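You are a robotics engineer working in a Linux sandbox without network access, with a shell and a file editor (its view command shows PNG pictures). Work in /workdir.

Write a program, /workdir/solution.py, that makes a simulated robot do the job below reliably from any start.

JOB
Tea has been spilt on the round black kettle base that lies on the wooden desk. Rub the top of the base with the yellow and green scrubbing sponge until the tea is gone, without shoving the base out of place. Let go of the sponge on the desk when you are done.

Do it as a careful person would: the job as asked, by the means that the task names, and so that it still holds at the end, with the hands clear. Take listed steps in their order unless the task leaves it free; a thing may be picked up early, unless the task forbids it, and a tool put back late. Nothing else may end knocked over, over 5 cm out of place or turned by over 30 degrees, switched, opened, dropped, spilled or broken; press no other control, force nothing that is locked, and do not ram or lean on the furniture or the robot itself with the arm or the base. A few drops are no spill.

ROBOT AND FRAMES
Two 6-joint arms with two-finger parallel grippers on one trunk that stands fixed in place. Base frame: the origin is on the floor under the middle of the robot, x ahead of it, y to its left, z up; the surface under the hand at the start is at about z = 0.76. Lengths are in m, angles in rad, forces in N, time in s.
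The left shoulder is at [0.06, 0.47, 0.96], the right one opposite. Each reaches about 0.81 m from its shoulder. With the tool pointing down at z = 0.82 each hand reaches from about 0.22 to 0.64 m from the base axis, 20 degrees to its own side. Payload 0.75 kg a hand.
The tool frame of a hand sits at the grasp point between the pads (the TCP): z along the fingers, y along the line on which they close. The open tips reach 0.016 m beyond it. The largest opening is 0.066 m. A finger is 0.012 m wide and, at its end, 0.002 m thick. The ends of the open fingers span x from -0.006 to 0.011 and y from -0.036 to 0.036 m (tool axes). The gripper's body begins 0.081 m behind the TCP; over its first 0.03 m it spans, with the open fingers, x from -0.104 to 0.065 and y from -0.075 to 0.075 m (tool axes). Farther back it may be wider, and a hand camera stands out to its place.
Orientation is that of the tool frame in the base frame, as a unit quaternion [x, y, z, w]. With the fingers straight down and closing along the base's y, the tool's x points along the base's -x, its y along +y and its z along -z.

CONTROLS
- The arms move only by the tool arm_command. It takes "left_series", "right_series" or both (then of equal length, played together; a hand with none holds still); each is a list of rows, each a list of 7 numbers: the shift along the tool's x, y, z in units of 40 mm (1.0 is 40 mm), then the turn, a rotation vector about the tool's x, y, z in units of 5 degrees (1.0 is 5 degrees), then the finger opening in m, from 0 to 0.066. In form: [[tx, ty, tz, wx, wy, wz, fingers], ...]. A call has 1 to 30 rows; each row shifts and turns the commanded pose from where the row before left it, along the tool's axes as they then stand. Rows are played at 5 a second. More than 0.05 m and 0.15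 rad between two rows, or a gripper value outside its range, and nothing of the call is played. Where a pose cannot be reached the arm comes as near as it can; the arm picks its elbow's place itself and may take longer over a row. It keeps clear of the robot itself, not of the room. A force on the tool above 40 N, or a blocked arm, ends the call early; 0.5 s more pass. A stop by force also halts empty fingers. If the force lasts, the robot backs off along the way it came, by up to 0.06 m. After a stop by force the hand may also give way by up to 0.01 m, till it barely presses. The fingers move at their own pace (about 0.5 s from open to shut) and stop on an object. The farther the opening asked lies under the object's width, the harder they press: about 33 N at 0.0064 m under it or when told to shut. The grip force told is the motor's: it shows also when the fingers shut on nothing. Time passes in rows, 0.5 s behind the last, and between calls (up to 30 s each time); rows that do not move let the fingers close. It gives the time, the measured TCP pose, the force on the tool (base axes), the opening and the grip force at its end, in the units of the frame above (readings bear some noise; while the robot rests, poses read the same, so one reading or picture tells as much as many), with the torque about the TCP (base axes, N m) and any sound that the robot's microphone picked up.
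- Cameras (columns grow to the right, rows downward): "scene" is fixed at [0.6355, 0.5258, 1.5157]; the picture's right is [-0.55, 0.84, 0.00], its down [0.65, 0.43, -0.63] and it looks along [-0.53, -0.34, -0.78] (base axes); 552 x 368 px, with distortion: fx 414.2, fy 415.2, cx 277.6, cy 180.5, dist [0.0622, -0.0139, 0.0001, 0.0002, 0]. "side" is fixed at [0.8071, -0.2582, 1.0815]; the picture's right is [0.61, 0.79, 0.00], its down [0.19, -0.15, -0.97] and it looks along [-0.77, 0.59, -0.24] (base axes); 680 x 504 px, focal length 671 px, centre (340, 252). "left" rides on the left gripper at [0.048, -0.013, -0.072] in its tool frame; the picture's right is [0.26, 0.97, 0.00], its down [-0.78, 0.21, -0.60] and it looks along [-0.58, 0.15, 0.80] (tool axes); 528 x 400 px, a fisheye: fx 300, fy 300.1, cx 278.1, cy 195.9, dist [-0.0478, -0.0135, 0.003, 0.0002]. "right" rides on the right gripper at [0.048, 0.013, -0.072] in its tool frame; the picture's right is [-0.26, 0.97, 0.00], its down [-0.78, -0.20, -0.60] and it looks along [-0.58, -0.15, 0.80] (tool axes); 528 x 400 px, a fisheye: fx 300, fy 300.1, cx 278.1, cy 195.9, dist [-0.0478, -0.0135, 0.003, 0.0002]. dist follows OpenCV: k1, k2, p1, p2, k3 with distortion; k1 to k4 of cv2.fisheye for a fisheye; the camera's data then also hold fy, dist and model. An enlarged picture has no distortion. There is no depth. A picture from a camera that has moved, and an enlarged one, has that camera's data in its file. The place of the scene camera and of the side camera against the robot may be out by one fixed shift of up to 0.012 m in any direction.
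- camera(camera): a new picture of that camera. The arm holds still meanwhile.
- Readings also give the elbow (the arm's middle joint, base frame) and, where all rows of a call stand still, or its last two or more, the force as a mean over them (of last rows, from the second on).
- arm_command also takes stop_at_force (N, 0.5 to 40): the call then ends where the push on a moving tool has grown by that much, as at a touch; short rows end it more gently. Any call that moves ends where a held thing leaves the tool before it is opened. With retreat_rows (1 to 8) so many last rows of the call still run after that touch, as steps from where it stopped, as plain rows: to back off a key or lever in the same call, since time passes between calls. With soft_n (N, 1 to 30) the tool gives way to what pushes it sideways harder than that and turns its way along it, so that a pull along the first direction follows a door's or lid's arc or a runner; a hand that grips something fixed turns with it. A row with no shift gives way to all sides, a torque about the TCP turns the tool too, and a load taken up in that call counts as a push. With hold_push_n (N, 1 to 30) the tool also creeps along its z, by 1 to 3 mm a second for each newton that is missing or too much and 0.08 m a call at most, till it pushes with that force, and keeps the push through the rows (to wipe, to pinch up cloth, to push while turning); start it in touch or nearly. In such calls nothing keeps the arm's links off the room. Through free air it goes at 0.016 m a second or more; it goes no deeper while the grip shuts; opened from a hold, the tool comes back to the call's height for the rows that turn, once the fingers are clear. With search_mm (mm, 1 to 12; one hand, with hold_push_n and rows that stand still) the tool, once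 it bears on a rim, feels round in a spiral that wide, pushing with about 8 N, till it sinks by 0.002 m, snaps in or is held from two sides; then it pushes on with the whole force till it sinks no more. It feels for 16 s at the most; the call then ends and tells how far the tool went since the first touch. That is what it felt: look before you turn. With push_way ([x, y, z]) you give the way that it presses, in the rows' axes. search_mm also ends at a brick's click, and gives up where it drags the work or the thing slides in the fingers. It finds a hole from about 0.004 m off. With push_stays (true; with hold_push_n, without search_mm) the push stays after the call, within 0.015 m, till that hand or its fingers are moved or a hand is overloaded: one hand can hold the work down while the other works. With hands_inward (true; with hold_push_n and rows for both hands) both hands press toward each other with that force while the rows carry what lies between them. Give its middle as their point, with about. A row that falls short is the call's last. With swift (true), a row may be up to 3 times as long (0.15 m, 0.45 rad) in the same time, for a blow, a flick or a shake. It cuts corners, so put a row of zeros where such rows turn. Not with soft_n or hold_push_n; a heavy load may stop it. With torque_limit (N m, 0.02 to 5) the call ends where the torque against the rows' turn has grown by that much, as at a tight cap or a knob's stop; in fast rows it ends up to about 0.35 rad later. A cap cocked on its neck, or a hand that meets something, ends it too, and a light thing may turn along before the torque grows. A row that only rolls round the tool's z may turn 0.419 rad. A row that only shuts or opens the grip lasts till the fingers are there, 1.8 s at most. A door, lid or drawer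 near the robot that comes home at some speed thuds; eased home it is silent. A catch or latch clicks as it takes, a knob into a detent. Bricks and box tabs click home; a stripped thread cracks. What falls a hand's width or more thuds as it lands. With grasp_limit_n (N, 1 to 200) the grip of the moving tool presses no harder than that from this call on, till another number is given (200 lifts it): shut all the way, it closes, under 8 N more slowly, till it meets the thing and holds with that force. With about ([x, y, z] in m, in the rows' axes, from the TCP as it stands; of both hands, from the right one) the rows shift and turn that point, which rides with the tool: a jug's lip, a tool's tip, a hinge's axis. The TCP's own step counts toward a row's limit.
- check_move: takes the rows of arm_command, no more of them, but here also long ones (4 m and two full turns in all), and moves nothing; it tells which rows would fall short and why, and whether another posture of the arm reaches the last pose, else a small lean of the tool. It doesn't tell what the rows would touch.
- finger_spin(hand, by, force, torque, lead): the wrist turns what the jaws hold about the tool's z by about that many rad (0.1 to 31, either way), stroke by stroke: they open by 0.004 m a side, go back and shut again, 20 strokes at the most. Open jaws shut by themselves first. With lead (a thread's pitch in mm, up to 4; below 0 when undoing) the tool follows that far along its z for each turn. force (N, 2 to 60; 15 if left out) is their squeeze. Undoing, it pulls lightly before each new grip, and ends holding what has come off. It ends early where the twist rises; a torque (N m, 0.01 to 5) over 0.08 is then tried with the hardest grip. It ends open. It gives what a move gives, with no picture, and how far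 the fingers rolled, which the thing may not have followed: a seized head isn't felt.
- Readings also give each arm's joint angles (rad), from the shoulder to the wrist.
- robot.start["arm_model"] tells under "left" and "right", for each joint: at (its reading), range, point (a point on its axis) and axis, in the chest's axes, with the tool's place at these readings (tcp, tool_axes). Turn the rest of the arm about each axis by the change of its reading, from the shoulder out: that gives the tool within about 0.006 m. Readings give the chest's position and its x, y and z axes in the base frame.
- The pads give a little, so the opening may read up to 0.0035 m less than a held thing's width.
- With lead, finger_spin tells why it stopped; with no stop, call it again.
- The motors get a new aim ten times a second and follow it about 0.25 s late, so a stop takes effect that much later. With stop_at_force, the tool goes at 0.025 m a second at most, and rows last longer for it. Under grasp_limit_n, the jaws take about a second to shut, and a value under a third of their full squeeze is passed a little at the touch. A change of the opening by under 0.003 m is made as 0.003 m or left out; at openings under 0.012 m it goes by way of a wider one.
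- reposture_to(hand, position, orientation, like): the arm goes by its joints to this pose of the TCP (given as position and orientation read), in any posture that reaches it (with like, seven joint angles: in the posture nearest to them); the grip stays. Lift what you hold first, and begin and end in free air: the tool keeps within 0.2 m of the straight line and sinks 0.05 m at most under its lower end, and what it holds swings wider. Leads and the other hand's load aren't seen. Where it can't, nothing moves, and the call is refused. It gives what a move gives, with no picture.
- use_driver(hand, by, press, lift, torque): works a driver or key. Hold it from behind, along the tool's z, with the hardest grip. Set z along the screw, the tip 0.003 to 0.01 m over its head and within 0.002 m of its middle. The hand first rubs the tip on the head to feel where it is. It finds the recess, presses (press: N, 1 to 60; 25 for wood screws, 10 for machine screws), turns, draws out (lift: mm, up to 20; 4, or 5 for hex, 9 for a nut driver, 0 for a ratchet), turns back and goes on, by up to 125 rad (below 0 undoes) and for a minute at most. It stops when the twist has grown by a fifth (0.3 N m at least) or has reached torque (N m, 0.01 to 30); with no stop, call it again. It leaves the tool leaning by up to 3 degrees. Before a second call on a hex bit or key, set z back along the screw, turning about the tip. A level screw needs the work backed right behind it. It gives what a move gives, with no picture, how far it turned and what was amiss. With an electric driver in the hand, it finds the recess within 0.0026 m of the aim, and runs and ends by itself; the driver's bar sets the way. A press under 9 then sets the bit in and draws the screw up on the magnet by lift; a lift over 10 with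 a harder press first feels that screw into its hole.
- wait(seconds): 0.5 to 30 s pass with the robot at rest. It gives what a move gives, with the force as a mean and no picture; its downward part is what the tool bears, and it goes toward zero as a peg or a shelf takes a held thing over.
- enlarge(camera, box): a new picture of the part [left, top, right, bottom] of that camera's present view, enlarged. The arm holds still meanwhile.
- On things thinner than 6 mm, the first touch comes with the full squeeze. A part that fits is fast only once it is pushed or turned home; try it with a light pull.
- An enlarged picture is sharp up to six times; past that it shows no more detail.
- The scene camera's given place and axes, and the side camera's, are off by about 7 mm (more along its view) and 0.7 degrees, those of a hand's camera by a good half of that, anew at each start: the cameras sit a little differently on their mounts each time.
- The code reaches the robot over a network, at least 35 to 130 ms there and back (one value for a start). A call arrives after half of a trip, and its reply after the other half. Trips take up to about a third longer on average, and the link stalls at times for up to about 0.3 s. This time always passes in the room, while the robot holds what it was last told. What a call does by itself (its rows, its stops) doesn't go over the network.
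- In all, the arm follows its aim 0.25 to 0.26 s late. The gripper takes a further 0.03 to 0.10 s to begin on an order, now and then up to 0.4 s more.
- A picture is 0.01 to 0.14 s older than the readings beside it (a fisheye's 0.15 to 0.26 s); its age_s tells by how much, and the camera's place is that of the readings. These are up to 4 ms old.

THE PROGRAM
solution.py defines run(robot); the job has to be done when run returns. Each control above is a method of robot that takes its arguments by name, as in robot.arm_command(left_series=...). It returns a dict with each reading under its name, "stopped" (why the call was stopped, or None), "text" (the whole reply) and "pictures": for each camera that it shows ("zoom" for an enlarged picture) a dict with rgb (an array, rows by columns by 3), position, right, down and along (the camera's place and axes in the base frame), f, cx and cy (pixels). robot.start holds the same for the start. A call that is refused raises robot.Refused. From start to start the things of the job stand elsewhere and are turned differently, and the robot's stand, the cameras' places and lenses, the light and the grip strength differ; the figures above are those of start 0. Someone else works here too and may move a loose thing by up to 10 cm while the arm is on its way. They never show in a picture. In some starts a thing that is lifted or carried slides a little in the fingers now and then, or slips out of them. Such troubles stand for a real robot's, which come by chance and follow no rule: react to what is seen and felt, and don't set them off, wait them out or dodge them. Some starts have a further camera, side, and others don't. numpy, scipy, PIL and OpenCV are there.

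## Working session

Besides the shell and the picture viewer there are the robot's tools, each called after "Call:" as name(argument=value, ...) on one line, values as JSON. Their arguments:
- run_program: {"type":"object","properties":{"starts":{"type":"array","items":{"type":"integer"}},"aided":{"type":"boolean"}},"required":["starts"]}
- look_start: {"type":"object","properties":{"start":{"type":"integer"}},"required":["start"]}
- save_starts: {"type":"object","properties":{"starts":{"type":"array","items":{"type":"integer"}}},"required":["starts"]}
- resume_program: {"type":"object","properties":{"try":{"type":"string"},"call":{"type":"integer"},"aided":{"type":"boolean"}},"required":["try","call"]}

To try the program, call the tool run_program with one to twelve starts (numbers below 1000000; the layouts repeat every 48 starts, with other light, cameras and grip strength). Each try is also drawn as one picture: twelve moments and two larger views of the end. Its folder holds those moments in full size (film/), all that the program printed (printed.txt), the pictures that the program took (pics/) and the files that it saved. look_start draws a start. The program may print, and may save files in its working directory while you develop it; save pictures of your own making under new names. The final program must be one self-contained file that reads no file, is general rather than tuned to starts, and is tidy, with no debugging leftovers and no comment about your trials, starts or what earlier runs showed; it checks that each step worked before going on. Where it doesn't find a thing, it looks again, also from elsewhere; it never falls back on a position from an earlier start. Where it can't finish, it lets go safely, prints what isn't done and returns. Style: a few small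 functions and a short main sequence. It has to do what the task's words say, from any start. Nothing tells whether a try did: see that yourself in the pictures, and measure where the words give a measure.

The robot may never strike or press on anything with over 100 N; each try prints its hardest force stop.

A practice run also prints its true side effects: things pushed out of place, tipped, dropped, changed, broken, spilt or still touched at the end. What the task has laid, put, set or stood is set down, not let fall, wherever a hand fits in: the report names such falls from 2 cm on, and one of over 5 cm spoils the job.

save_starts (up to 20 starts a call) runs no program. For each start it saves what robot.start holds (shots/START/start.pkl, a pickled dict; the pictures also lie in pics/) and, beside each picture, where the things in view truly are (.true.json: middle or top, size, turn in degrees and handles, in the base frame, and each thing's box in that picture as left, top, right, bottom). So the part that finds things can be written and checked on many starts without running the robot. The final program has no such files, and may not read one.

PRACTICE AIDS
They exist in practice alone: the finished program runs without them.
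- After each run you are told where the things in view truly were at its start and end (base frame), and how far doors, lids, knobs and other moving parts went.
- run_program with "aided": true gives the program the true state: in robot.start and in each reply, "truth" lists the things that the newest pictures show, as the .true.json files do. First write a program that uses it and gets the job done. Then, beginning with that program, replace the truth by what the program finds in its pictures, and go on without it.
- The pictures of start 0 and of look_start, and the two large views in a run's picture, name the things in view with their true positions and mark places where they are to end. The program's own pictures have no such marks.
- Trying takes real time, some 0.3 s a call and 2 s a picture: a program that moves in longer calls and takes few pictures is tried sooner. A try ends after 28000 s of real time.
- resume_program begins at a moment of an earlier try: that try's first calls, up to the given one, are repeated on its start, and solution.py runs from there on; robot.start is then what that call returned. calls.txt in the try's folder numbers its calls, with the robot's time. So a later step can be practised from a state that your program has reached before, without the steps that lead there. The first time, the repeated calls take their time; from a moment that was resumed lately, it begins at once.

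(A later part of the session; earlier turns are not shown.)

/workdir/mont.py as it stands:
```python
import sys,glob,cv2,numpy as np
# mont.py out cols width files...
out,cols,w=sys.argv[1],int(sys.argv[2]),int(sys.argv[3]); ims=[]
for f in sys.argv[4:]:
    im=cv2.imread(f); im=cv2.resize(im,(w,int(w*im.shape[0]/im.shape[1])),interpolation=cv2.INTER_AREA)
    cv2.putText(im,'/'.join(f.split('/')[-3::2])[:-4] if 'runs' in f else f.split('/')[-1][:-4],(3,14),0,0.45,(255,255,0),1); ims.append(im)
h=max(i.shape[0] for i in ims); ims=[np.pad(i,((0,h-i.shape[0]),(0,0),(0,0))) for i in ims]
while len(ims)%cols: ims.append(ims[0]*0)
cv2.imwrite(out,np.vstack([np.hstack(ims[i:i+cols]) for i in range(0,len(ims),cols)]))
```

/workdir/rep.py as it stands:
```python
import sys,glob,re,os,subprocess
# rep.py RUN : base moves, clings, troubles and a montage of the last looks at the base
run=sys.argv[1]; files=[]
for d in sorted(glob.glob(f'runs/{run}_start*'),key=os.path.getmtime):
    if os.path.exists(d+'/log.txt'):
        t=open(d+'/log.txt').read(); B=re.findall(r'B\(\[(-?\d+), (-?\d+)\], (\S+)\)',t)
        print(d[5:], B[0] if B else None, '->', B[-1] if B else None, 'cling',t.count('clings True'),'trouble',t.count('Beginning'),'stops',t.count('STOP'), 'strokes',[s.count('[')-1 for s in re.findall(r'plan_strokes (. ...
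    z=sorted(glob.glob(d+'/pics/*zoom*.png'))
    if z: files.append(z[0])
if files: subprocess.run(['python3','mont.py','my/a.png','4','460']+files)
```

```bash
cd /workdir && python3 rep.py 039; grep -v "fit_base" runs/039_start12030/log.txt | uniq | cut -c1-105 | sed -n 5,72p
```

```text
039_start12003 ('440', '120', '-90.0') -> ('440', '120', '-90.0') cling 0 trouble 0 stops 0 strokes [3]
039_start12000 ('390', '520', '-90.0') -> ('390', '520', '-90.0') cling 1 trouble 0 stops 0 strokes [3]
039_start12026 ('390', '70', '-90.0') -> ('390', '70', '-90.0') cling 0 trouble 0 stops 2 strokes [3]
039_start12011 ('390', '70', '-90.0') -> ('390', '70', '-90.0') cling 0 trouble 0 stops 1 strokes [3]
039_start12025 ('390', '70', '-90.0') -> ('390', '70', '-90.0') cling 0 trouble 0 stops 1 strokes [3]
039_start12027 ('440', '120', '-90.0') -> ('440', '120', '-90.0') cling 0 trouble 1 stops 1 strokes [3]
039_start12013 ('390', '120', '-90.0') -> ('390', '120', '-90.0') cling 0 trouble 0 stops 0 strokes [3]
039_start12037 ('440', '70', '-90.0') -> ('440', '70', '-90.0') cling 0 trouble 0 stops 0 strokes [3]
039_start12023 ('390', '70', '-90.0') -> ('390', '70', '-90.0') cling 0 trouble 1 stops 3 strokes [3, 3]
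039_start12030 ('540', '170', '-90.0') -> ('540', '170', '-90.0') cling 0 trouble 8 stops 1 strokes []
 t36 seat [24, 1, -10] -1.0
 t38 fit_sponge [388, -122, 790] 53 [2.1, 4.4] e0.39 n135 S[389, -131, 776, 792] B([540, 170], -90.0)
 t38 seat [25, 1, -18] 0.5
   STOP stopped in row 3 (right hand): the held thing left the tool; the commanded pose is now the measur
 t43 pick_up right [25, 18, 0] 5.1 S[388, -131, 821, 838] B([540, 170], -90.0) shift[-2, -6, 3]
 t43 free_place [415, 0, 790] -83 [2.1, 4.4]
 t58 clings False S[418, -12, 776, 792] B([540, 170], -90.0)
 t66 fit_sponge [412, -2, 791] 94 [1.7, 5.7] e0.31 n121 S[418, -12, 776, 792] B([540, 170], -90.0)
 t76 fit_sponge [416, -13, 791] 91 [-2.0, 1.5] e0.29 n131 S[418, -12, 776, 792] B([540, 170], -90.0)
 t80 fit_sponge [413, -14, 790] 91 [-1.3, 1.9] e1.02 n153 S[418, -12, 776, 792] B([540, 170], -90.0)
 t82 fit_sponge [413, -15, 790] 91 [-1.6, 2.0] e0.97 n150 S[418, -12, 776, 792] B([540, 170], -90.0)
 t87 fit_sponge [423, -16, 789] 99 [-2.1, 1.8] e0.94 n146 S[425, -13, 776, 792] B([540, 170], -90.0)
 t87 seat [26, 0, -4] 0.3
 t90 fit_sponge [422, -15, 789] 102 [-2.3, 2.8] e2.60 n116 S[426, -13, 776, 792] B([540, 170], -90.0)
 t97 clings False S[423, -14, 776, 792] B([540, 170], -90.0)
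 t103 fit_sponge [423, -16, 792] 100 [-2.5, 1.4] e0.28 n124 S[423, -14, 776, 792] B([540, 170], -90.0)
 t107 fit_sponge [419, -17, 790] 99 [-2.0, 1.9] e0.91 n152 S[423, -14, 776, 792] B([540, 170], -90.0)
 t109 fit_sponge [419, -18, 790] 99 [-2.0, 2.0] e0.91 n147 S[423, -14, 776, 792] B([540, 170], -90.0)
 t114 fit_sponge [429, -18, 789] 110 [-3.1, 1.8] e0.69 n140 S[431, -12, 776, 792] B([540, 170], -90.0)
 t114 seat [26, 1, -5] 2.6
 t117 fit_sponge [426, -24, 788] 103 [-5.2, 1.9] e9.46 n121 S[432, -12, 776, 792] B([540, 170], -90.0)
 t124 clings False S[432, -15, 776, 792] B([540, 170], -90.0)
 t129 fit_sponge [432, -16, 792] 110 [-2.4, 1.3] e0.27 n122 S[432, -15, 776, 792] B([540, 170], -90.0)
 t133 fit_sponge [429, -19, 791] 109 [-2.8, 1.6] e0.49 n139 S[432, -15, 776, 792] B([540, 170], -90.0)
 t135 fit_sponge [429, -19, 791] 109 [-2.9, 1.8] e0.53 n140 S[432, -15, 776, 792] B([540, 170], -90.0)
 t140 fit_sponge [436, -18, 790] 117 [-3.0, 1.6] e0.81 n133 S[437, -14, 776, 792] B([540, 170], -90.0)
 t140 seat [27, 1, -8] 0.1
 t143 fit_sponge [437, -22, 789] 116 [-3.9, 1.2] e4.31 n107 S[438, -13, 776, 792] B([540, 170], -90.0)
 t151 clings False S[441, -16, 776, 792] B([540, 170], -90.0)
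 t155 fit_sponge [440, -18, 791] 119 [-2.1, 1.8] e0.26 n109 S[441, -16, 776, 792] B([540, 170], -90.0)
 t159 fit_sponge [439, -21, 792] 119 [-2.8, 1.6] e0.72 n141 S[441, -16, 776, 792] B([540, 170], -90.0)
 t160 fit_sponge [439, -21, 792] 119 [-3.0, 1.8] e0.59 n141 S[441, -16, 776, 792] B([540, 170], -90.0)
 t166 fit_sponge [448, -15, 790] 124 [-3.4, 1.6] e0.80 n128 S[448, -11, 776, 792] B([540, 170], -90.0)
 t166 seat [28, 0, -9] -3.0
 t168 fit_sponge [448, -14, 790] 125 [-3.3, 1.9] e1.78 n112 S[448, -10, 776, 792] B([540, 170], -90.0)
 t168 seat [30, 0, -17] 0.1
 t170 fit_sponge [453, -19, 789] 128 [-4.1, 1.4] e5.42 n112 S[448, -11, 776, 792] B([540, 170], -90.0)
 t178 clings False S[449, -12, 776, 792] B([540, 170], -90.0)
 t178 pick_up TROUBLE the fingers did not get round the sponge S[449, -12, 776, 792] B([540, 170], -90.0)
Beginning again: the fingers did not get round the sponge.
 t195 find_tea 2577 [-42, 3, -6]
 t206 fit_sponge [443, -6, 789] 126 [0.9, 5.8] e0.35 n163 S[449, -12, 776, 792] B([540, 170], -90.0)
 t211 fit_sponge [440, -5, 784] 127 [3.4, 2.4] e0.45 n134 S[449, -12, 776, 792] B([540, 170], -90.0)
 t213 fit_sponge [440, -4, 783] 127 [3.9, 2.5] e0.46 n132 S[449, -12, 776, 792] B([540, 170], -90.0)
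 t218 fit_sponge [450, 1, 782] 116 [4.0, 2.0] e0.65 n144 S[456, -7, 776, 793] B([540, 170], -90.0)
 t218 seat [27, 0, -5] -2.2
 t221 fit_sponge [453, 0, 781] 116 [7.6, -0.1] e4.40 n146 S[457, -7, 776, 792] B([540, 170], -90.0)
 t229 clings False S[459, -6, 776, 792] B([540, 170], -90.0)
 t236 fit_sponge [453, 0, 790] 114 [0.6, 6.2] e0.36 n157 S[459, -6, 776, 792] B([540, 170], -90.0)
 t241 fit_sponge [450, 1, 785] 115 [2.7, 2.3] e0.61 n148 S[459, -6, 776, 792] B([540, 170], -90.0)
 t243 fit_sponge [451, 2, 785] 115 [3.4, 2.2] e0.46 n131 S[459, -6, 776, 792] B([540, 170], -90.0)
 t248 fit_sponge [459, 5, 783] 105 [2.9, 2.9] e1.01 n145 S[466, -3, 776, 792] B([540, 170], -90.0)
 t248 seat [28, 0, -7] -1.6
 t251 fit_sponge [461, 5, 782] 104 [4.8, 0.7] e6.55 n149 S[466, -3, 776, 792] B([540, 170], -90.0)
 t259 clings False S[468, -1, 776, 792] B([540, 170], -90.0)
 t265 fit_sponge [460, 8, 792] 102 [1.2, 5.8] e0.33 n149 S[468, -1, 776, 792] B([540, 170], -90.0)
 t270 fit_sponge [457, 7, 787] 103 [1.3, 3.7] e0.82 n135 S[468, -1, 776, 792] B([540, 170], -90.0)
 t272 fit_sponge [457, 7, 786] 103 [1.6, 3.6] e0.88 n133 S[468, -1, 776, 792] B([540, 170], -90.0)
 t277 fit_sponge [467, 7, 785] 96 [1.9, 3.6] e1.19 n149 S[475, -1, 776, 792] B([540, 170], -90.0)
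 t277 seat [27, -1, -5] 0.7
 t280 fit_sponge [467, 7, 785] 90 [2.9, 5.4] e1.42 n146 S[477, -1, 776, 793] B([540, 170], -90.0)
 t280 seat [30, -1, -13] -4.5
 t282 fit_sponge [468, 4, 784] 94 [5.0, -0.6] e5.27 n170 S[476, -3, 776, 792] B([540, 170], -90.0)
 t290 clings False S[476, -1, 776, 792] B([540, 170], -90.0)
 t295 fit_sponge [470, 9, 792] 90 [1.6, 5.1] e0.34 n133 S[476, -1, 776, 792] B([540, 170], -90.0)
 t299 fit_sponge [466, 8, 789] 91 [0.5, 3.4] e0.97 n147 S[476, -1, 776, 792] B([540, 170], -90.0)
 t301 fit_sponge [466, 8, 788] 91 [0.7, 3.4] e0.90 n144 S[476, -1, 776, 792] B([540, 170], -90.0)
 t307 fit_sponge [478, 13, 786] 73 [3.8, 2.2] e1.29 n151 S[486, -3, 776, 792] B([540, 170], -90.0)
```

```bash
cd /workdir && grep -B7 -A3 "Beginning" runs/039_start12023/log.txt | cut -c1-130; echo; grep -B7 -A3 "Beginning" runs/039_start12027/log.txt | cut -c1-130; echo; sed -n 5,34p runs/039_start12000/log.txt | uniq | cut -c1-105
```

```text
 t94 fit_sponge [270, -86, 792] 112 [-0.0, 4.1] e0.69 n116 S[279, -77, 776, 792] B([390, 70], -90.0)
 t94 seat [25, -1, -24] -0.6
 t94 seat [25, -1, -24] -0.6
   STOP stopped in row 1 (left hand): the held thing left the tool; the commanded pose is now the measured one
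 t99 pick_up left [25, 24, 450] 5.7 S[277, -77, 820, 837] B([390, 70], -90.0) shift[-5, 1, -1]
 t99 plan_strokes [[-36.0, 15.5], [-6.3, 15.5], [23.5, 15.5]]
 t102 fit_base None
Beginning again: the kettle base is no longer where it was.
 t103 free_place [270, 150, 792] 54 [-0.0, 4.1]
 t117 clings False S[275, 165, 776, 792] B([390, 70], -90.0)
 t125 fit_sponge [274, 159, 790] 52 [-0.6, 5.4] e0.31 n156 S[275, 165, 776, 792] B([390, 70], -90.0)

 t125 fit_base [440, 128, 783] [2.0, -0.9] n11 e0.15 S[458, 129, 822, 852] B([440, 120], -90.0)
 t133 free_place [355, -20, 793] 172 [1.0, -0.2]
 t151 clings False S[358, -19, 776, 792] B([440, 120], -90.0)
 t159 fit_sponge [360, -18, 793] 172 [1.8, -1.8] e0.27 n132 S[358, -19, 776, 792] B([440, 120], -90.0)
 t170 fit_base [626, -71, 821] [6.9, -1.9] n13 e1.27 S[358, -19, 776, 792] B([440, 120], -90.0)
 t173 fit_base None
 t173 find_tea TROUBLE the kettle base is no longer where it was S[358, -19, 776, 792] B([440, 120], -90.0)
Beginning again: the kettle base is no longer where it was.
 t182 fit_base [447, 112, 790] [-0.3, -3.2] n22 e0.44 S[358, -19, 776, 792] B([440, 120], -90.0)
 t184 fit_base [445, 113, 788] [-0.3, -2.8] n22 e0.33 S[358, -19, 776, 792] B([440, 120], -90.0)
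 t188 fit_base [442, 117, 784] [1.4, -0.7] n31 e0.28 S[358, -19, 776, 792] B([440, 120], -90.0)

 t29 fit_sponge [288, 72, 790] 46 [2.8, 3.8] e0.34 n147 S[297, 82, 776, 792] B([390, 520], -90.0)
 t36 fit_sponge [288, 72, 794] 46 [4.0, 1.0] e0.34 n177 S[297, 82, 776, 792] B([390, 520], -90.0)
 t42 fit_sponge [298, 67, 791] 41 [1.6, 0.1] e0.33 n144 S[301, 77, 777, 793] B([390, 520], -90.0)
 t49 fit_sponge [287, 75, 805] 48 [6.0, 16.5] e0.36 n148 S[300, 83, 787, 813] B([390, 520], -90.0)
 t49 clings True S[300, 83, 787, 813] B([390, 520], -90.0)
 t58 fit_sponge [267, 101, 789] 53 [2.2, 0.5] e0.33 n128 S[271, 112, 776, 792] B([390, 520], -90.0)
 t62 fit_sponge [268, 101, 789] 53 [2.2, -0.0] e0.33 n122 S[271, 112, 776, 792] B([390, 520], -90.0)
 t63 clings False S[271, 112, 776, 792] B([390, 520], -90.0)
 t69 fit_sponge [263, 99, 791] 53 [1.9, 2.1] e0.29 n100 S[271, 112, 776, 792] B([390, 520], -90.0)
 t75 fit_sponge [261, 102, 794] 52 [3.9, 1.0] e0.38 n183 S[271, 112, 776, 792] B([390, 520], -90.0)
 t78 fit_sponge [262, 103, 794] 52 [3.9, 1.2] e0.37 n185 S[271, 112, 776, 792] B([390, 520], -90.0)
 t83 fit_sponge [272, 99, 791] 46 [3.2, 1.4] e0.31 n129 S[275, 108, 776, 792] B([390, 520], -90.0)
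 t83 seat [23, -2, -5] 1.4
 t86 fit_sponge [270, 99, 791] 48 [3.1, 1.3] e0.36 n126 S[273, 108, 776, 792] B([390, 520], -90.0)
 t86 seat [25, -1, -20] 2.8
 t88 fit_sponge [270, 99, 791] 48 [3.3, 1.8] e0.38 n127 S[273, 108, 776, 792] B([390, 520], -90.0)
 t88 seat [27, -1, -22] 0.9
 t92 pick_up left [27, 22, 0] 4.9 S[273, 105, 828, 845] B([390, 520], -90.0) shift[-4, 2, -3]
 t92 plan_strokes [[-30.5, 15.5], [-0.8, 15.5], [29.0, 15.5]]
 t98 fit_base [388, 527, 786] [-0.1, 2.4] n12 e0.16 S[403, 504, 817, 850] B([390, 520], -90.0)
 t110 fit_base [392, 525, 787] [1.0, 3.0] n12 e0.15 S[401, 526, 822, 852] B([390, 520], -90.0)
 t122 fit_base [393, 522, 786] [1.9, 3.5] n12 e0.15 S[404, 532, 822, 852] B([390, 520], -90.0)
 t130 free_place [315, 160, 791] 29 [3.3, 1.8]
 t145 clings False S[317, 167, 776, 792] B([390, 520], -90.0)
 t152 fit_sponge [312, 161, 791] 27 [3.5, 2.8] e0.31 n136 S[317, 167, 776, 792] B([390, 520], -90.0)
 t160 fit_base [389, 523, 783] [-0.1, 3.2] n26 e0.25 S[317, 167, 776, 792] B([390, 520], -90.0)
 t163 fit_base [391, 524, 783] [-1.1, 3.3] n27 e0.25 S[317, 167, 776, 792] B([390, 520], -90.0)
 t167 fit_base [387, 523, 784] [0.6, 3.8] n32 e0.32 S[317, 167, 776, 792] B([390, 520], -90.0)
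```

```bash
cd /workdir && ls && cat build.sh && cat src/a_head.py src/b_vision.py
```

```text
__pycache__
build.sh
core.py
dbg.py
devarm.py
ed.py
flow.py
geo.py
hooks.py
last.sh
lib_dev.py
log.txt
main.py
mont.py
my
pics
plot.py
rep.py
runs
sheet.py
shots
show0.py
show1.py
solution.py
src
start0
t26.py
t_b2.py
t_bare.py
t_base.py
t_entry.py
t_free.py
t_glob.py
t_map.py
t_rub.py
t_rub2.py
t_tea.py
v1.py
v2.py
v3.py
v4.py
v5.py
x1.py
x2.py
x3.py
x4.py
x5.py
#!/bin/bash
# build.sh [extra files appended to solution.py]
cd /workdir; cat src/[a-e]_*.py > main.py; cat main.py "$@" > solution.py
"""Rub the spilt tea off the kettle base with the sponge, then leave the sponge on the desk."""
from collections import namedtuple
from itertools import product

import cv2
import numpy as np
from scipy.ndimage import map_coordinates
from scipy.optimize import least_squares
from scipy.spatial.transform import Rotation

UP = np.array([0.0, 0.0, 1.0])
DESK_Z = 0.76
SPONGE = np.array([0.093, 0.063, 0.030])     # length and width of the green face, and its height
SPONGE_CORNER = 0.007
BASE_RADIUS, BASE_HEIGHT = 0.0895, 0.023
DISH_RADIUS, RIM_HEIGHT = 0.0755, 0.006      # the flat top of the base lies inside a low rim

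OPEN = 0.066
TIP = np.array([0.004, 0.0, 0.016])          # midway between the fingertips, tool axes
# Outlines of the two open fingertips as the left hand's camera sees them, in the plane of the tips.
TIP_OUTLINES = np.array([[[0.0049, -0.0449], [0.009, -0.0325], [-0.0003, -0.032], [-0.0092, -0.0351]],
                         [[0.0052, 0.0504], [0.009, 0.0339], [-0.0008, 0.0338], [-0.0112, 0.0396]]])
JOINTS = [0, 1, 3, 4, 5, 6]                  # the six readings that belong to moving joints
PLAY = np.array([0.003, 0.020, 0.010, 0.004, 0.005, 0.003])   # how far each joint trails its command

WRIST, REACH, TWIST = 0.2, 0.597, 2.7        # wrist behind the TCP, its greatest reach, the hand's greatest twist
PITCHES = (0.0, 0.15, 0.3, 0.45, 0.6)        # pitching the fingers outwards adds to the reach
STAND = np.array([0.215, 0.66])              # low fingertips stay out of this box round the robot's own stand
TRAVEL_Z = 0.93                              # an empty hand travels at least this high

# The sponge is held near one end. Its free end then yields like a brush and cannot drag the light base along.
SQUEEZE = 0.046                              # opening that holds the sponge
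EDGE = np.array([0.044, 0.0, 0.032])         # the lower edge of the free end, from the middle of the top face
ROLL = 0.21                                  # the hand rolls this far to bring one finger down first
YIELD = 10.0                                 # rad that the hand turns with the sponge for each m that it pushes it
CARRY = 0.05                                 # the sponge is carried this high over the desk
PINCH = 0.02                                 # opening at which both fingertips fit well onto its top
SLIDE = 0.045                                # the open fingers slide this far to come off its end
PRESS = 0.010                                # its edge is aimed this far under the surface that it rubs
ROUNDS = 8

CELL = 0.005                                 # maps of the desk are drawn on this grid
GRID = np.stack(np.meshgrid(np.arange(-0.5, 0.9, CELL), np.arange(-1.1, 1.1, CELL), indexing="ij"), -1)


# What a near picture tells: the middle of a thing's top, and how the hand truly leans from its reading.
Sponge = namedtuple("Sponge", "middle yaw lean")
Base = namedtuple("Base", "middle lean")
# Where the sponge first lay, and a map of the bare wood.
Desk = namedtuple("Desk", "home bare")
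# Where the fingertips sit on the sponge: along it from its middle, under its top, and the fingers' pitch.
Grip = namedtuple("Grip", "along depth pitch", defaults=(0.026, 0.021, 0.0))


class Trouble(Exception):
    """A step did not work."""


# ---------------------------------------------------------------- geometry

def turn(vector):
    return Rotation.from_rotvec(vector).as_matrix()


def turn_vector(matrix):
    return Rotation.from_matrix(matrix).as_rotvec()


def heading(angle):
    return np.array([np.cos(angle), np.sin(angle), 0.0])


def bearing(vector):
    return np.arctan2(vector[..., 1], vector[..., 0])


def nearest(angle, to, period=2 * np.pi):
    return to + (angle - to + period / 2) % period - period / 2


def apart(first, second):
    return np.linalg.norm(first[..., :2] - second[..., :2], axis=-1)


def at_height(points, z):
    return np.concatenate([points[..., :2], np.full(points.shape[:-1] + (1,), z)], -1)


def fingers_down(yaw, pitch=0.0):
    """Tool axes with the hand camera looking towards yaw and the fingers pitched that way from straight down."""
    return np.column_stack([-heading(yaw), heading(yaw + np.pi / 2), -UP]) @ turn([0, -pitch, 0])


def level(lean):
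    """The turn from the hand's axes as read to its true axes."""
    return turn([*lean, 0.0])


def line(start, end, step, angle=0.09):
    """Evenly spaced poses from start (left out) to end."""
    shift, twist = end[0] - start[0], turn_vector(start[1].T @ end[1])
    count = int(np.ceil(max(np.linalg.norm(shift) / step, np.linalg.norm(twist) / angle, 1)))
    return [(start[0] + shift * k / count, start[1] @ turn(twist * k / count)) for k in range(1, count + 1)]


# ---------------------------------------------------------------- pictures

class View:
    """A picture with its camera. A hand's camera also knows the point that the hand's lean turns about."""

    def __init__(self, picture):
        image = cv2.GaussianBlur(picture["rgb"].astype(np.float32), (0, 0), 0.7)
        self.image = image * np.clip(225 / (np.percentile(image[..., 0], 97) + 1), 1, 4).astype(np.float32)
        self.position = self.pivot = np.array(picture["position"], float)
        axes = np.array([picture["right"], picture["down"], picture["along"]], float).T
        self.axes = Rotation.from_matrix(axes).as_matrix()
        self.focal = np.array([picture["f"], picture.get("fy", picture["f"])])
        self.centre = np.array([picture["cx"], picture["cy"]])
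        fisheye, dist = picture.get("model") == "fisheye", np.array(picture.get("dist", np.zeros(5)), float)
        self.angles = np.linspace(0, 1.35 if fisheye else 0.9, 400)
        plain = self.angles if fisheye else np.tan(self.angles)
        terms = dist[:4] if fisheye else dist[[0, 1, 4]]
        self.radii = plain * (1 + sum(k * plain ** (2 * i + 2) for i, k in enumerate(terms)))
        red, green, blue = self.image.transpose(2, 0, 1)
        self.greenness = np.log((green + 10) / (np.maximum(red, blue) + 10))
        self.warmth = np.minimum(red - blue, 8 * (red - green)) + 3 * np.maximum(red - 205, 0)
        self.yellowness = np.where(green < 225, np.log((green + 10) / (blue + 10)), np.nan)
        self.brightness = self.image.max(2)

    def pixels(self, points):
        local = (points - self.position) @ self.axes
        off_axis = np.linalg.norm(local[..., :2], axis=-1) + 1e-12
        radius = np.interp(np.arctan2(off_axis, local[..., 2]), self.angles, self.radii, right=9.0)
        return local[..., :2] * (radius / off_axis)[..., None] * self.focal + self.centre

    def rays(self, pixels):
        flat = (pixels - self.centre) / self.focal
        radius = np.linalg.norm(flat, axis=-1) + 1e-12
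        angle = np.interp(radius, self.radii, self.angles)
        local = np.concatenate([flat * (np.sin(angle) / radius)[..., None], np.cos(angle)[..., None]], -1)
        return local @ self.axes.T

    def on_plane(self, rays, z, lean=(0.0, 0.0)):
        """Where rays meet a level plane, given the hand's true lean."""
        origin, rays = self.pivot + level(lean) @ (self.position - self.pivot), rays @ level(lean).T
        return origin + rays * ((z - origin[2]) / np.minimum(rays[..., 2], -0.02))[..., None]

    def inside(self, pixels, margin=2):
        return np.all((pixels >= margin) & (pixels < np.array(self.image.shape[1::-1]) - margin - 1), axis=-1)

    def read(self, channel, points):
        """A channel's values at points of the room; NaN where the picture does not show them."""
        pixels = self.pixels(points)
        return np.where(self.inside(pixels), sample(channel, pixels), np.nan)


def sample(image, pixels):
    return map_coordinates(image, [pixels[..., 1], pixels[..., 0]], order=1, mode="nearest")


def green_outlines(view):
    contours, _ = cv2.findContours((view.greenness > 0.09).astype(np.uint8), cv2.RETR_EXTERNAL, cv2.CHAIN_APPROX_NONE)
    return [contour[:, 0] for contour in contours if cv2.contourArea(contour) > 80]


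def footprint(view, outline, z):
    """The rectangle round an outline on a level plane: its middle, its length and width, and its yaw."""
    points = view.on_plane(view.rays(outline.astype(float)), z)
    middle, size, angle = cv2.minAreaRect((points[:, :2] * 1000).astype(np.float32))
    return at_height(np.array(middle) / 1000, z), np.sort(size)[::-1] / 1000, np.radians(angle + 90 * (size[1] > size[0]))


def sponge_sightings(view):
    """Green patches that could be the sponge's top: (likeness, middle, yaw)."""
    for outline in green_outlines(view):
        middle, size, yaw = footprint(view, outline, DESK_Z + SPONGE[2])
        flat = view.on_plane(view.rays(outline.astype(float)), middle[2])[:, :2].astype(np.float32)
        fill = cv2.contourArea(flat) / (np.prod(size) + 1e-12)
        likeness = np.exp(-np.sum(np.log(size / SPONGE[:2] + 1e-9) ** 2) / 0.2 - max(0.88 - fill, 0) ** 2 / 0.03)
        if likeness > 0.1:
            yield likeness, middle, yaw


def spot_sponge(views):
    """Roughly where the sponge lies, from the sighting that the views agree on best; None if there is none."""
    seen = [one for view in views for one in sponge_sightings(view)]
    support = [one[0] + sum(other[0] for other in seen if apart(one[1], other[1]) < 0.06) for one in seen]
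    return Sponge(*seen[np.argmax(support)][1:3], np.zeros(2)) if max(support, default=0) > 0.7 else None


def spot_upright(view, near):
    """A sponge that stands on its long side: the middle of its green upper edge and the yaw to its yellow side."""
    for outline in green_outlines(view):
        middle, size, yaw = footprint(view, outline, DESK_Z + SPONGE[1])
        if apart(middle, near) < 0.12 and abs(size[0] - SPONGE[0]) < 0.025 and size[1] < 0.45 * size[0]:
            sides = yaw + np.array([np.pi, -np.pi]) / 2
            beside = [middle + heading(side) * (size[1] / 2 + 0.01) + np.outer(np.arange(-3, 4) * 0.01, heading(yaw))
                      for side in sides]
            return middle, sides[np.argmax([np.nan_to_num(view.read(view.greenness, row), nan=-1).sum() for row in beside])]
    return None


def base_likeness(view):
    """For each cell of the grid, the share of a base's outline that shows round it as grey against wood."""
    warmth = np.stack([view.read(view.warmth, at_height(GRID, z)) for z in (DESK_Z, DESK_Z + BASE_HEIGHT)])
    grey, wood = np.all(warmth < 45, axis=0), np.any(warmth > 50, axis=0)

    def shifted(mask, radius, angle):
        return np.roll(mask, -np.round(heading(angle)[:2] * radius / CELL).astype(int), (0, 1))

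    angles = np.linspace(0, 2 * np.pi, 40, endpoint=False)
    edge = np.mean([shifted(grey, 0.85 * BASE_RADIUS, a) & shifted(wood, 1.15 * BASE_RADIUS, a) for a in angles], 0)
    holes = np.mean([shifted(wood, 0.55 * BASE_RADIUS, a) for a in angles], 0)
    return np.maximum(edge - 2 * holes - 0.3, 0).astype(np.float32) / 0.7


def spot_base(views, wrong):
    """The rough middle of the base's top, away from places that proved wrong; None if no view shows it."""
    votes = sum(cv2.GaussianBlur(cv2.dilate(base_likeness(view) ** 2, np.ones((7, 7))), (0, 0), 2) for view in views)
    for place in wrong:
        votes[apart(GRID, place) < 0.06] = 0
    best = np.unravel_index(votes.argmax(), votes.shape)
    return at_height(GRID[best], DESK_Z + BASE_HEIGHT) if votes[best] > 0.1 else None


def bare_desk(views):
    """For each cell of the grid, how surely the desk round it is bare wood, from -1 to 1."""
    bare = np.zeros(GRID.shape[:2], bool)
    for view in views:
        red, green, blue = (view.read(view.image[..., i], at_height(GRID, DESK_Z)) for i in range(3))
        steep = apart(GRID, view.position) < 2 * (view.position[2] - DESK_Z)
        bare |= steep & (red - blue > 85) & (green > 0.55 * red) & (green < red) & (green > blue)
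    return cv2.GaussianBlur(bare * 2.0 - 1, (0, 0), 0.03 / CELL)
```

```bash
cd /workdir && cat src/c_fit.py src/d_hand.py
```

```text
def camera_shift(side, view, axes, brightest):
    """How far a hand's camera sits from its given place (tool axes), from where it sees the open fingertips."""
    image = np.log(brightest + 10.0)
    steps = np.arange(-32.0, 33.0)
    shifts = np.stack(np.meshgrid(steps, steps), -1).reshape(-1, 1, 2)
    tips, seen = [], []
    for outline in TIP_OUTLINES * [1, 1 if side == "left" else -1]:
        points = view.pivot + at_height(outline, TIP[2]) @ axes.T
        corners = view.pixels(points)
        along = np.repeat(np.diff(corners, axis=0), 10, axis=0)
        edge = np.repeat(corners[:-1], 10, axis=0) + along * np.tile(np.linspace(0.08, 0.92, 10), 3)[:, None]
        outward = along[:, ::-1] * [1, -1] / np.linalg.norm(along, axis=1)[:, None]
        outward *= 1.5 * np.sign(np.sum((edge - corners.mean(0)) * outward))
        contrast = sample(image, edge + shifts + outward) - sample(image, edge + shifts - outward)
        score = (np.clip(contrast, -0.3, 0.7) + 0.1 * contrast).mean(1)
        tips.append(points[1:3].mean(0))
        seen.append(view.pixels(tips[-1]) + shifts[score.argmax(), 0])
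    return least_squares(lambda shift: (view.pixels(np.array(tips) - axes @ shift) - seen).ravel(),
                         np.zeros(3), x_scale=0.001).x


def fit_edge(misfit, start, expected, spread):
    """Find the values that bring an edge's misfit (pixels) down, heedless of outliers and near what is expected."""
    def residuals(x):
        off = misfit(x)
        return np.r_[off / np.sqrt(1 + np.abs(off)) * 20 / np.sqrt(len(off)), (x - expected) / spread]

    return least_squares(residuals, start, x_scale=np.minimum(spread, 0.05))


def fit_sponge(view, outline):
    """Fit the sponge's top face to an outline in a near view: (sponge, mean misfit in pixels)."""
    rays = view.rays(outline.astype(float))

    def misfit(x):
        points = (view.on_plane(rays, x[2], x[4:]) - x[:3]) @ turn(UP * x[3])
        beyond = np.abs(points[:, :2]) - SPONGE[:2] / 2 + SPONGE_CORNER
        distance = np.linalg.norm(np.maximum(beyond, 0), axis=1) + np.minimum(beyond.max(1), 0) - SPONGE_CORNER
        return distance * view.focal[0] / np.linalg.norm(view.position - x[:3])

    middle, _, yaw = footprint(view, outline, DESK_Z + SPONGE[2])
    starts = [np.r_[middle, yaw + quarter, 0, 0] for quarter in (0, np.pi / 2)]
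    spread = np.array([0.05, 0.05, 0.006, 1.0, 0.06, 0.06])
    x = min((fit_edge(misfit, start, start, spread) for start in starts), key=lambda fit: fit.cost).x
    return Sponge(x[:3], x[3], x[4:]), np.mean(np.abs(misfit(x)))


def wood_edges(view):
    """Rays to where wood borders on something grey, and rays a little farther along that border."""
    wood = cv2.GaussianBlur((view.warmth > 50).astype(np.float32), (0, 0), 2)
    rows, columns = np.nonzero(cv2.Canny((wood * 255).astype(np.uint8), 60, 120))
    slope = np.stack(np.gradient(wood)[::-1], -1)[rows, columns]
    pixels, inward = np.stack([columns, rows], -1), -slope / (np.linalg.norm(slope, axis=1)[:, None] + 1e-9)
    steps = np.arange(-3.25, 5.3, 0.5)
    drop = np.maximum(-np.diff(sample(view.image[..., 0], pixels[:, None] + steps[:, None] * inward[:, None])), 0) ** 4
    pixels = pixels + inward * (drop @ (steps[1:] - 0.25) / (drop.sum(1) + 1e-9))[:, None]
    keep = view.inside(pixels, 5) & (sample(view.greenness, pixels + 4 * inward) < 0.15) & (drop.max(1) > 4 ** 4)
    along = inward[:, ::-1] * [1, -1]
    return view.rays(pixels[keep]), view.rays((pixels + along)[keep])


def fit_base(view, guess, within):
    """Fit the base's outer edge near a guess; None unless a good part of the circle shows."""
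    rays, beside = wood_edges(view)
    points = view.on_plane(rays, guess.middle[2], guess.lean)
    inward = np.cross(view.on_plane(beside, guess.middle[2], guess.lean) - points, UP)
    inward /= np.linalg.norm(inward, axis=1)[:, None]
    votes = points + BASE_RADIUS * inward
    keep = (apart(votes, guess.middle) < within) & (np.sum((view.position - points) * inward, 1) > 0)
    if keep.sum() < 40:
        return None
    rays, inward, votes = rays[keep], inward[keep], votes[keep]
    sectors = np.eye(36)[np.floor(bearing(inward) * 18 / np.pi).astype(int) % 36]
    coverage = np.minimum((apart(votes[:, None], votes) < 0.015) @ sectors, 5).sum(1)
    x = np.r_[votes[coverage.argmax()], guess.lean]

    def misfit(x):
        off = apart(view.on_plane(rays[chosen], x[2], x[3:]), x) - BASE_RADIUS
        return off * view.focal[0] / np.linalg.norm(view.position - x[:3])

    expected, spread = x, np.array([0.05, 0.05, 0.005, 0.02, 0.02])
    for slack in (0.015, 0.006, 0.003):
        outward = view.on_plane(rays, x[2], x[3:]) - x[:3]
        radius = np.linalg.norm(outward, axis=1)
        chosen = (np.abs(radius - BASE_RADIUS) < slack) & (np.sum(outward * inward, 1) < -0.95 * radius)
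        if np.sum(sectors[chosen].sum(0) >= 3) < 8:
            return None
        x = fit_edge(misfit, x, expected, spread).x
    fit_base.dbg = (np.sum(sectors[chosen].sum(0) >= 3), np.mean(np.abs(misfit(x))), view.pixels(view.position + rays[chosen]))
    return Base(x[:3], x[3:])


# ---------------------------------------------------------------- arms

class Hand:
    """One arm, moved by poses of its TCP in the base frame."""

    def __init__(self, robot, side):
        self.robot, self.side, self.fingers = robot, side, OPEN
        start, model = robot.start, robot.start["arm_model"][side]
        chest, chest_axes = np.array(start["chest position"]), np.array(start["chest axes"])
        self.rest, self.limits = np.array(model["at"])[JOINTS], np.array(model["range"])[JOINTS]
        self.pivots = chest + np.array(model["point"])[JOINTS] @ chest_axes
        self.hinges = np.array(model["axis"])[JOINTS] @ chest_axes
        self.hinges /= np.linalg.norm(self.hinges, axis=1)[:, None]
        self.rest_tcp = chest + np.array(model["tcp"]) @ chest_axes
        self.rest_axes = Rotation.from_matrix((np.array(model["tool_axes"]) @ chest_axes).T).as_matrix()
        self.shoulder = self.pivots[1]
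        self.lag, self.shift = np.zeros(6), np.zeros(3)
        self.grip = Grip()                   # the latest grip, and the sponge as this hand last saw it lie
        self.seen = Sponge(UP * (DESK_Z + SPONGE[2]), 0.0, np.zeros(2))
        self.read(start)
        view = View(start["pictures"][side])
        self.mount = (view.position - self.position) @ self.axes
        self.brightest = view.brightness

    def read(self, reply):
        self.joints = np.array(reply[self.side + "_joint angles"])[JOINTS]
        self.position = np.array(reply[self.side + "_position"])
        self.axes = Rotation.from_quat(reply[self.side + "_orientation"]).as_matrix()
        self.opening, self.squeeze = reply[self.side + "_opening"], reply[self.side + "_finger_force"]

    def forward(self, joints):
        """The TCP's position and axes at these joint angles, and the Jacobian."""
        axes, origin, hinges, pivots = np.eye(3), np.zeros(3), [], []
        for hinge, pivot, step in zip(self.hinges, self.pivots, turn(self.hinges * (joints - self.rest)[:, None])):
            hinges.append(axes @ hinge)
            pivots.append(axes @ pivot + origin)
            origin, axes = origin + axes @ (pivot - step @ pivot), axes @ step
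        tcp = axes @ self.rest_tcp + origin
        return tcp, axes @ self.rest_axes, np.hstack([np.cross(hinges, tcp - pivots), hinges]).T

    def inverse(self, position, axes, joints):
        for _ in range(30):
            tcp, now, jacobian = self.forward(joints)
            error = np.r_[position - tcp, turn_vector(axes @ now.T)]
            if np.abs(error).max() < 2e-5:
                break
            step = np.linalg.solve(jacobian.T @ jacobian + 1e-5 * np.eye(6), jacobian.T @ error)
            joints = np.clip(joints + step * min(1, 0.3 / np.abs(step).max()), *self.limits.T)
        return joints

    def outward(self, point):
        """The yaw in which the arm points when it reaches for a point."""
        return bearing(point - self.shoulder)

    def yaw(self, position, axes):
        """The yaw of a pose, counted the way round that the wrist can turn."""
        return nearest(bearing(axes[:, 1]) - np.pi / 2, self.outward(position))

    def reaches(self, position, axes, spare=0.01):
        wrist = position - WRIST * axes[:, 2]
        return (np.linalg.norm(wrist - self.shoulder) < REACH - spare and apart(wrist, self.shoulder) > 0.16 + spare
                and abs(self.yaw(position, axes) - self.outward(position)) < TWIST - 10 * spare)

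    def holds(self):
        """Whether the sponge is between the shut fingers; where the light squeeze leaves a doubt, a picture tells."""
        if self.fingers != SQUEEZE or self.squeeze > 2.5:
            return self.fingers == SQUEEZE
        flanks = [[back, across, -self.grip.depth] for back in (0.02, 0.027, 0.034) for across in (-0.022, 0.022)]
        return self.green_share(TIP + flanks @ turn([0, -self.grip.pitch, 0])) > 0.75

    def play(self, rows):
        reply = self.robot.arm_command(**{self.side + "_series": rows})
        self.read(reply)
        if reply["stopped"]:
            self.lag = np.zeros(6)
        return reply["stopped"]

    def follow(self, poses):
        """Go through poses, one a row, leading each joint by its play."""
        poses, stops = list(poses), 0
        while poses:
            before, joints, lag, rows, count = self.joints, self.joints, self.lag, [], 0
            aim = self.forward(joints + lag)[:2]
            while count < len(poses) and len(rows) < 26:
                wanted = self.inverse(*poses[count], joints)
                joints, lag, count = wanted, np.clip(lag + 8 * (wanted - joints), -PLAY, PLAY), count + 1
                for to in line(aim, self.forward(joints + lag)[:2], 0.045, 0.14):
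                    shift, twist = (to[0] - aim[0]) @ aim[1], turn_vector(aim[1].T @ to[1])
                    rows.append([*(shift / 0.04).tolist(), *(np.degrees(twist) / 5).tolist(), self.fingers])
                    aim = to
            stopped = self.play(rows)
            if self.fingers == SQUEEZE and not self.holds():
                raise Trouble("the sponge slipped out of the fingers")
            if not stopped:
                dragged = (self.joints - before) * np.sign(lag) > 0.004
                self.lag = np.where(dragged, np.sign(lag) * PLAY, np.clip(joints + lag - self.joints, -PLAY, PLAY))
            elif "held thing" in stopped and stops < 8:     # a soft thing that shifts in the fingers stops the arm too
                count, stops = np.argmin([np.linalg.norm(pose[0] - self.position) + 0.1 * np.linalg.norm(
                    pose[1] - self.axes) for pose in poses[:count]]), stops + 1
            else:
                raise Trouble(f"the {self.side} arm stopped: {stopped}")
            poses = poses[count:]

    def move(self, position, axes=None, step=0.03, about=np.zeros(3)):
        """Go to a pose so that the point about (tool axes) keeps to a straight line."""
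        axes = self.axes if axes is None else axes
        swing = self.yaw(position, axes) - self.yaw(self.position, self.axes)
        tilt = turn_vector(self.axes.T @ turn(-UP * swing) @ axes)
        start, end = self.position + self.axes @ about, position + axes @ about
        count = int(np.ceil(max(np.linalg.norm(end - start) / step, np.hypot(swing, np.linalg.norm(tilt)) / 0.11, 1)))
        shares = np.arange(1, count + 1) / count
        turns = [turn(UP * swing * share) @ self.axes @ turn(tilt * share) for share in shares]
        self.follow((start + (end - start) * share - now @ about, now) for share, now in zip(shares, turns))

    def travel(self, position, axes):
        """Take the empty hand to a pose, over the top of whatever stands on the desk."""
        if apart(position, self.position) > 0.06:
            if self.position[2] < TRAVEL_Z - 0.02:
                self.move(self.raised(self.position, self.axes))
            if position[2] < TRAVEL_Z - 0.02:
                self.move(self.raised(position, axes), axes, step=0.04)
        self.move(position, axes, step=0.04 if position[2] > TRAVEL_Z - 0.02 else 0.02)

    def raised(self, position, axes):
        """The place above a pose at travelling height, drawn in towards the shoulder as far as the reach demands."""
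        above = at_height(position, TRAVEL_Z)
        beyond = np.linalg.norm(above - WRIST * axes[:, 2] - self.shoulder) - REACH + 0.01
        return above - heading(self.outward(above)) * max(1.2 * beyond, 0)

    def park(self):
        place = at_height(self.shoulder + [0.22, -0.05 * np.sign(self.shoulder[1]), 0], 1.05)
        if np.linalg.norm(place - self.position) > 0.04:
            self.travel(place, fingers_down(0.0))

    def set_fingers(self, opening):
        self.fingers = opening
        for _ in range(3):
            if not self.play([[0] * 6 + [opening]] * 4):
                break

    def look(self):
        """A picture at rest. Those with the fingertips in free air also tell how the camera sits on its mount."""
        self.read(self.robot.wait(seconds=0.5))
        view = View(self.robot.camera(camera=self.side)["pictures"][self.side])
        view.pivot = self.position
        if self.fingers == OPEN and self.position[2] > DESK_Z + 0.09:
            self.brightest = np.maximum(self.brightest, view.brightness)
            self.shift = camera_shift(self.side, view, self.axes, self.brightest)
        view.position = view.position + self.axes @ self.shift
        return view

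    def green_share(self, points):
        """The share of these points (tool axes) at which a new picture shows the sponge's green."""
        view = self.look()
        return np.mean(view.read(view.greenness, self.position + points @ self.axes.T) > 0.09)

    def unhidden(self, view, pixels):
        """Which pixels of this hand's latest view lie clear of its open fingers."""
        rays, camera = view.rays(pixels.astype(float)) @ self.axes, self.mount + self.shift
        crossing = camera + rays * (TIP[2] - camera[2]) / np.maximum(rays[..., 2:], 0.01)
        return view.inside(pixels, 3) & ((np.abs(crossing[..., 1]) < 0.0305) | (crossing[..., 0] > 0.0115))
```

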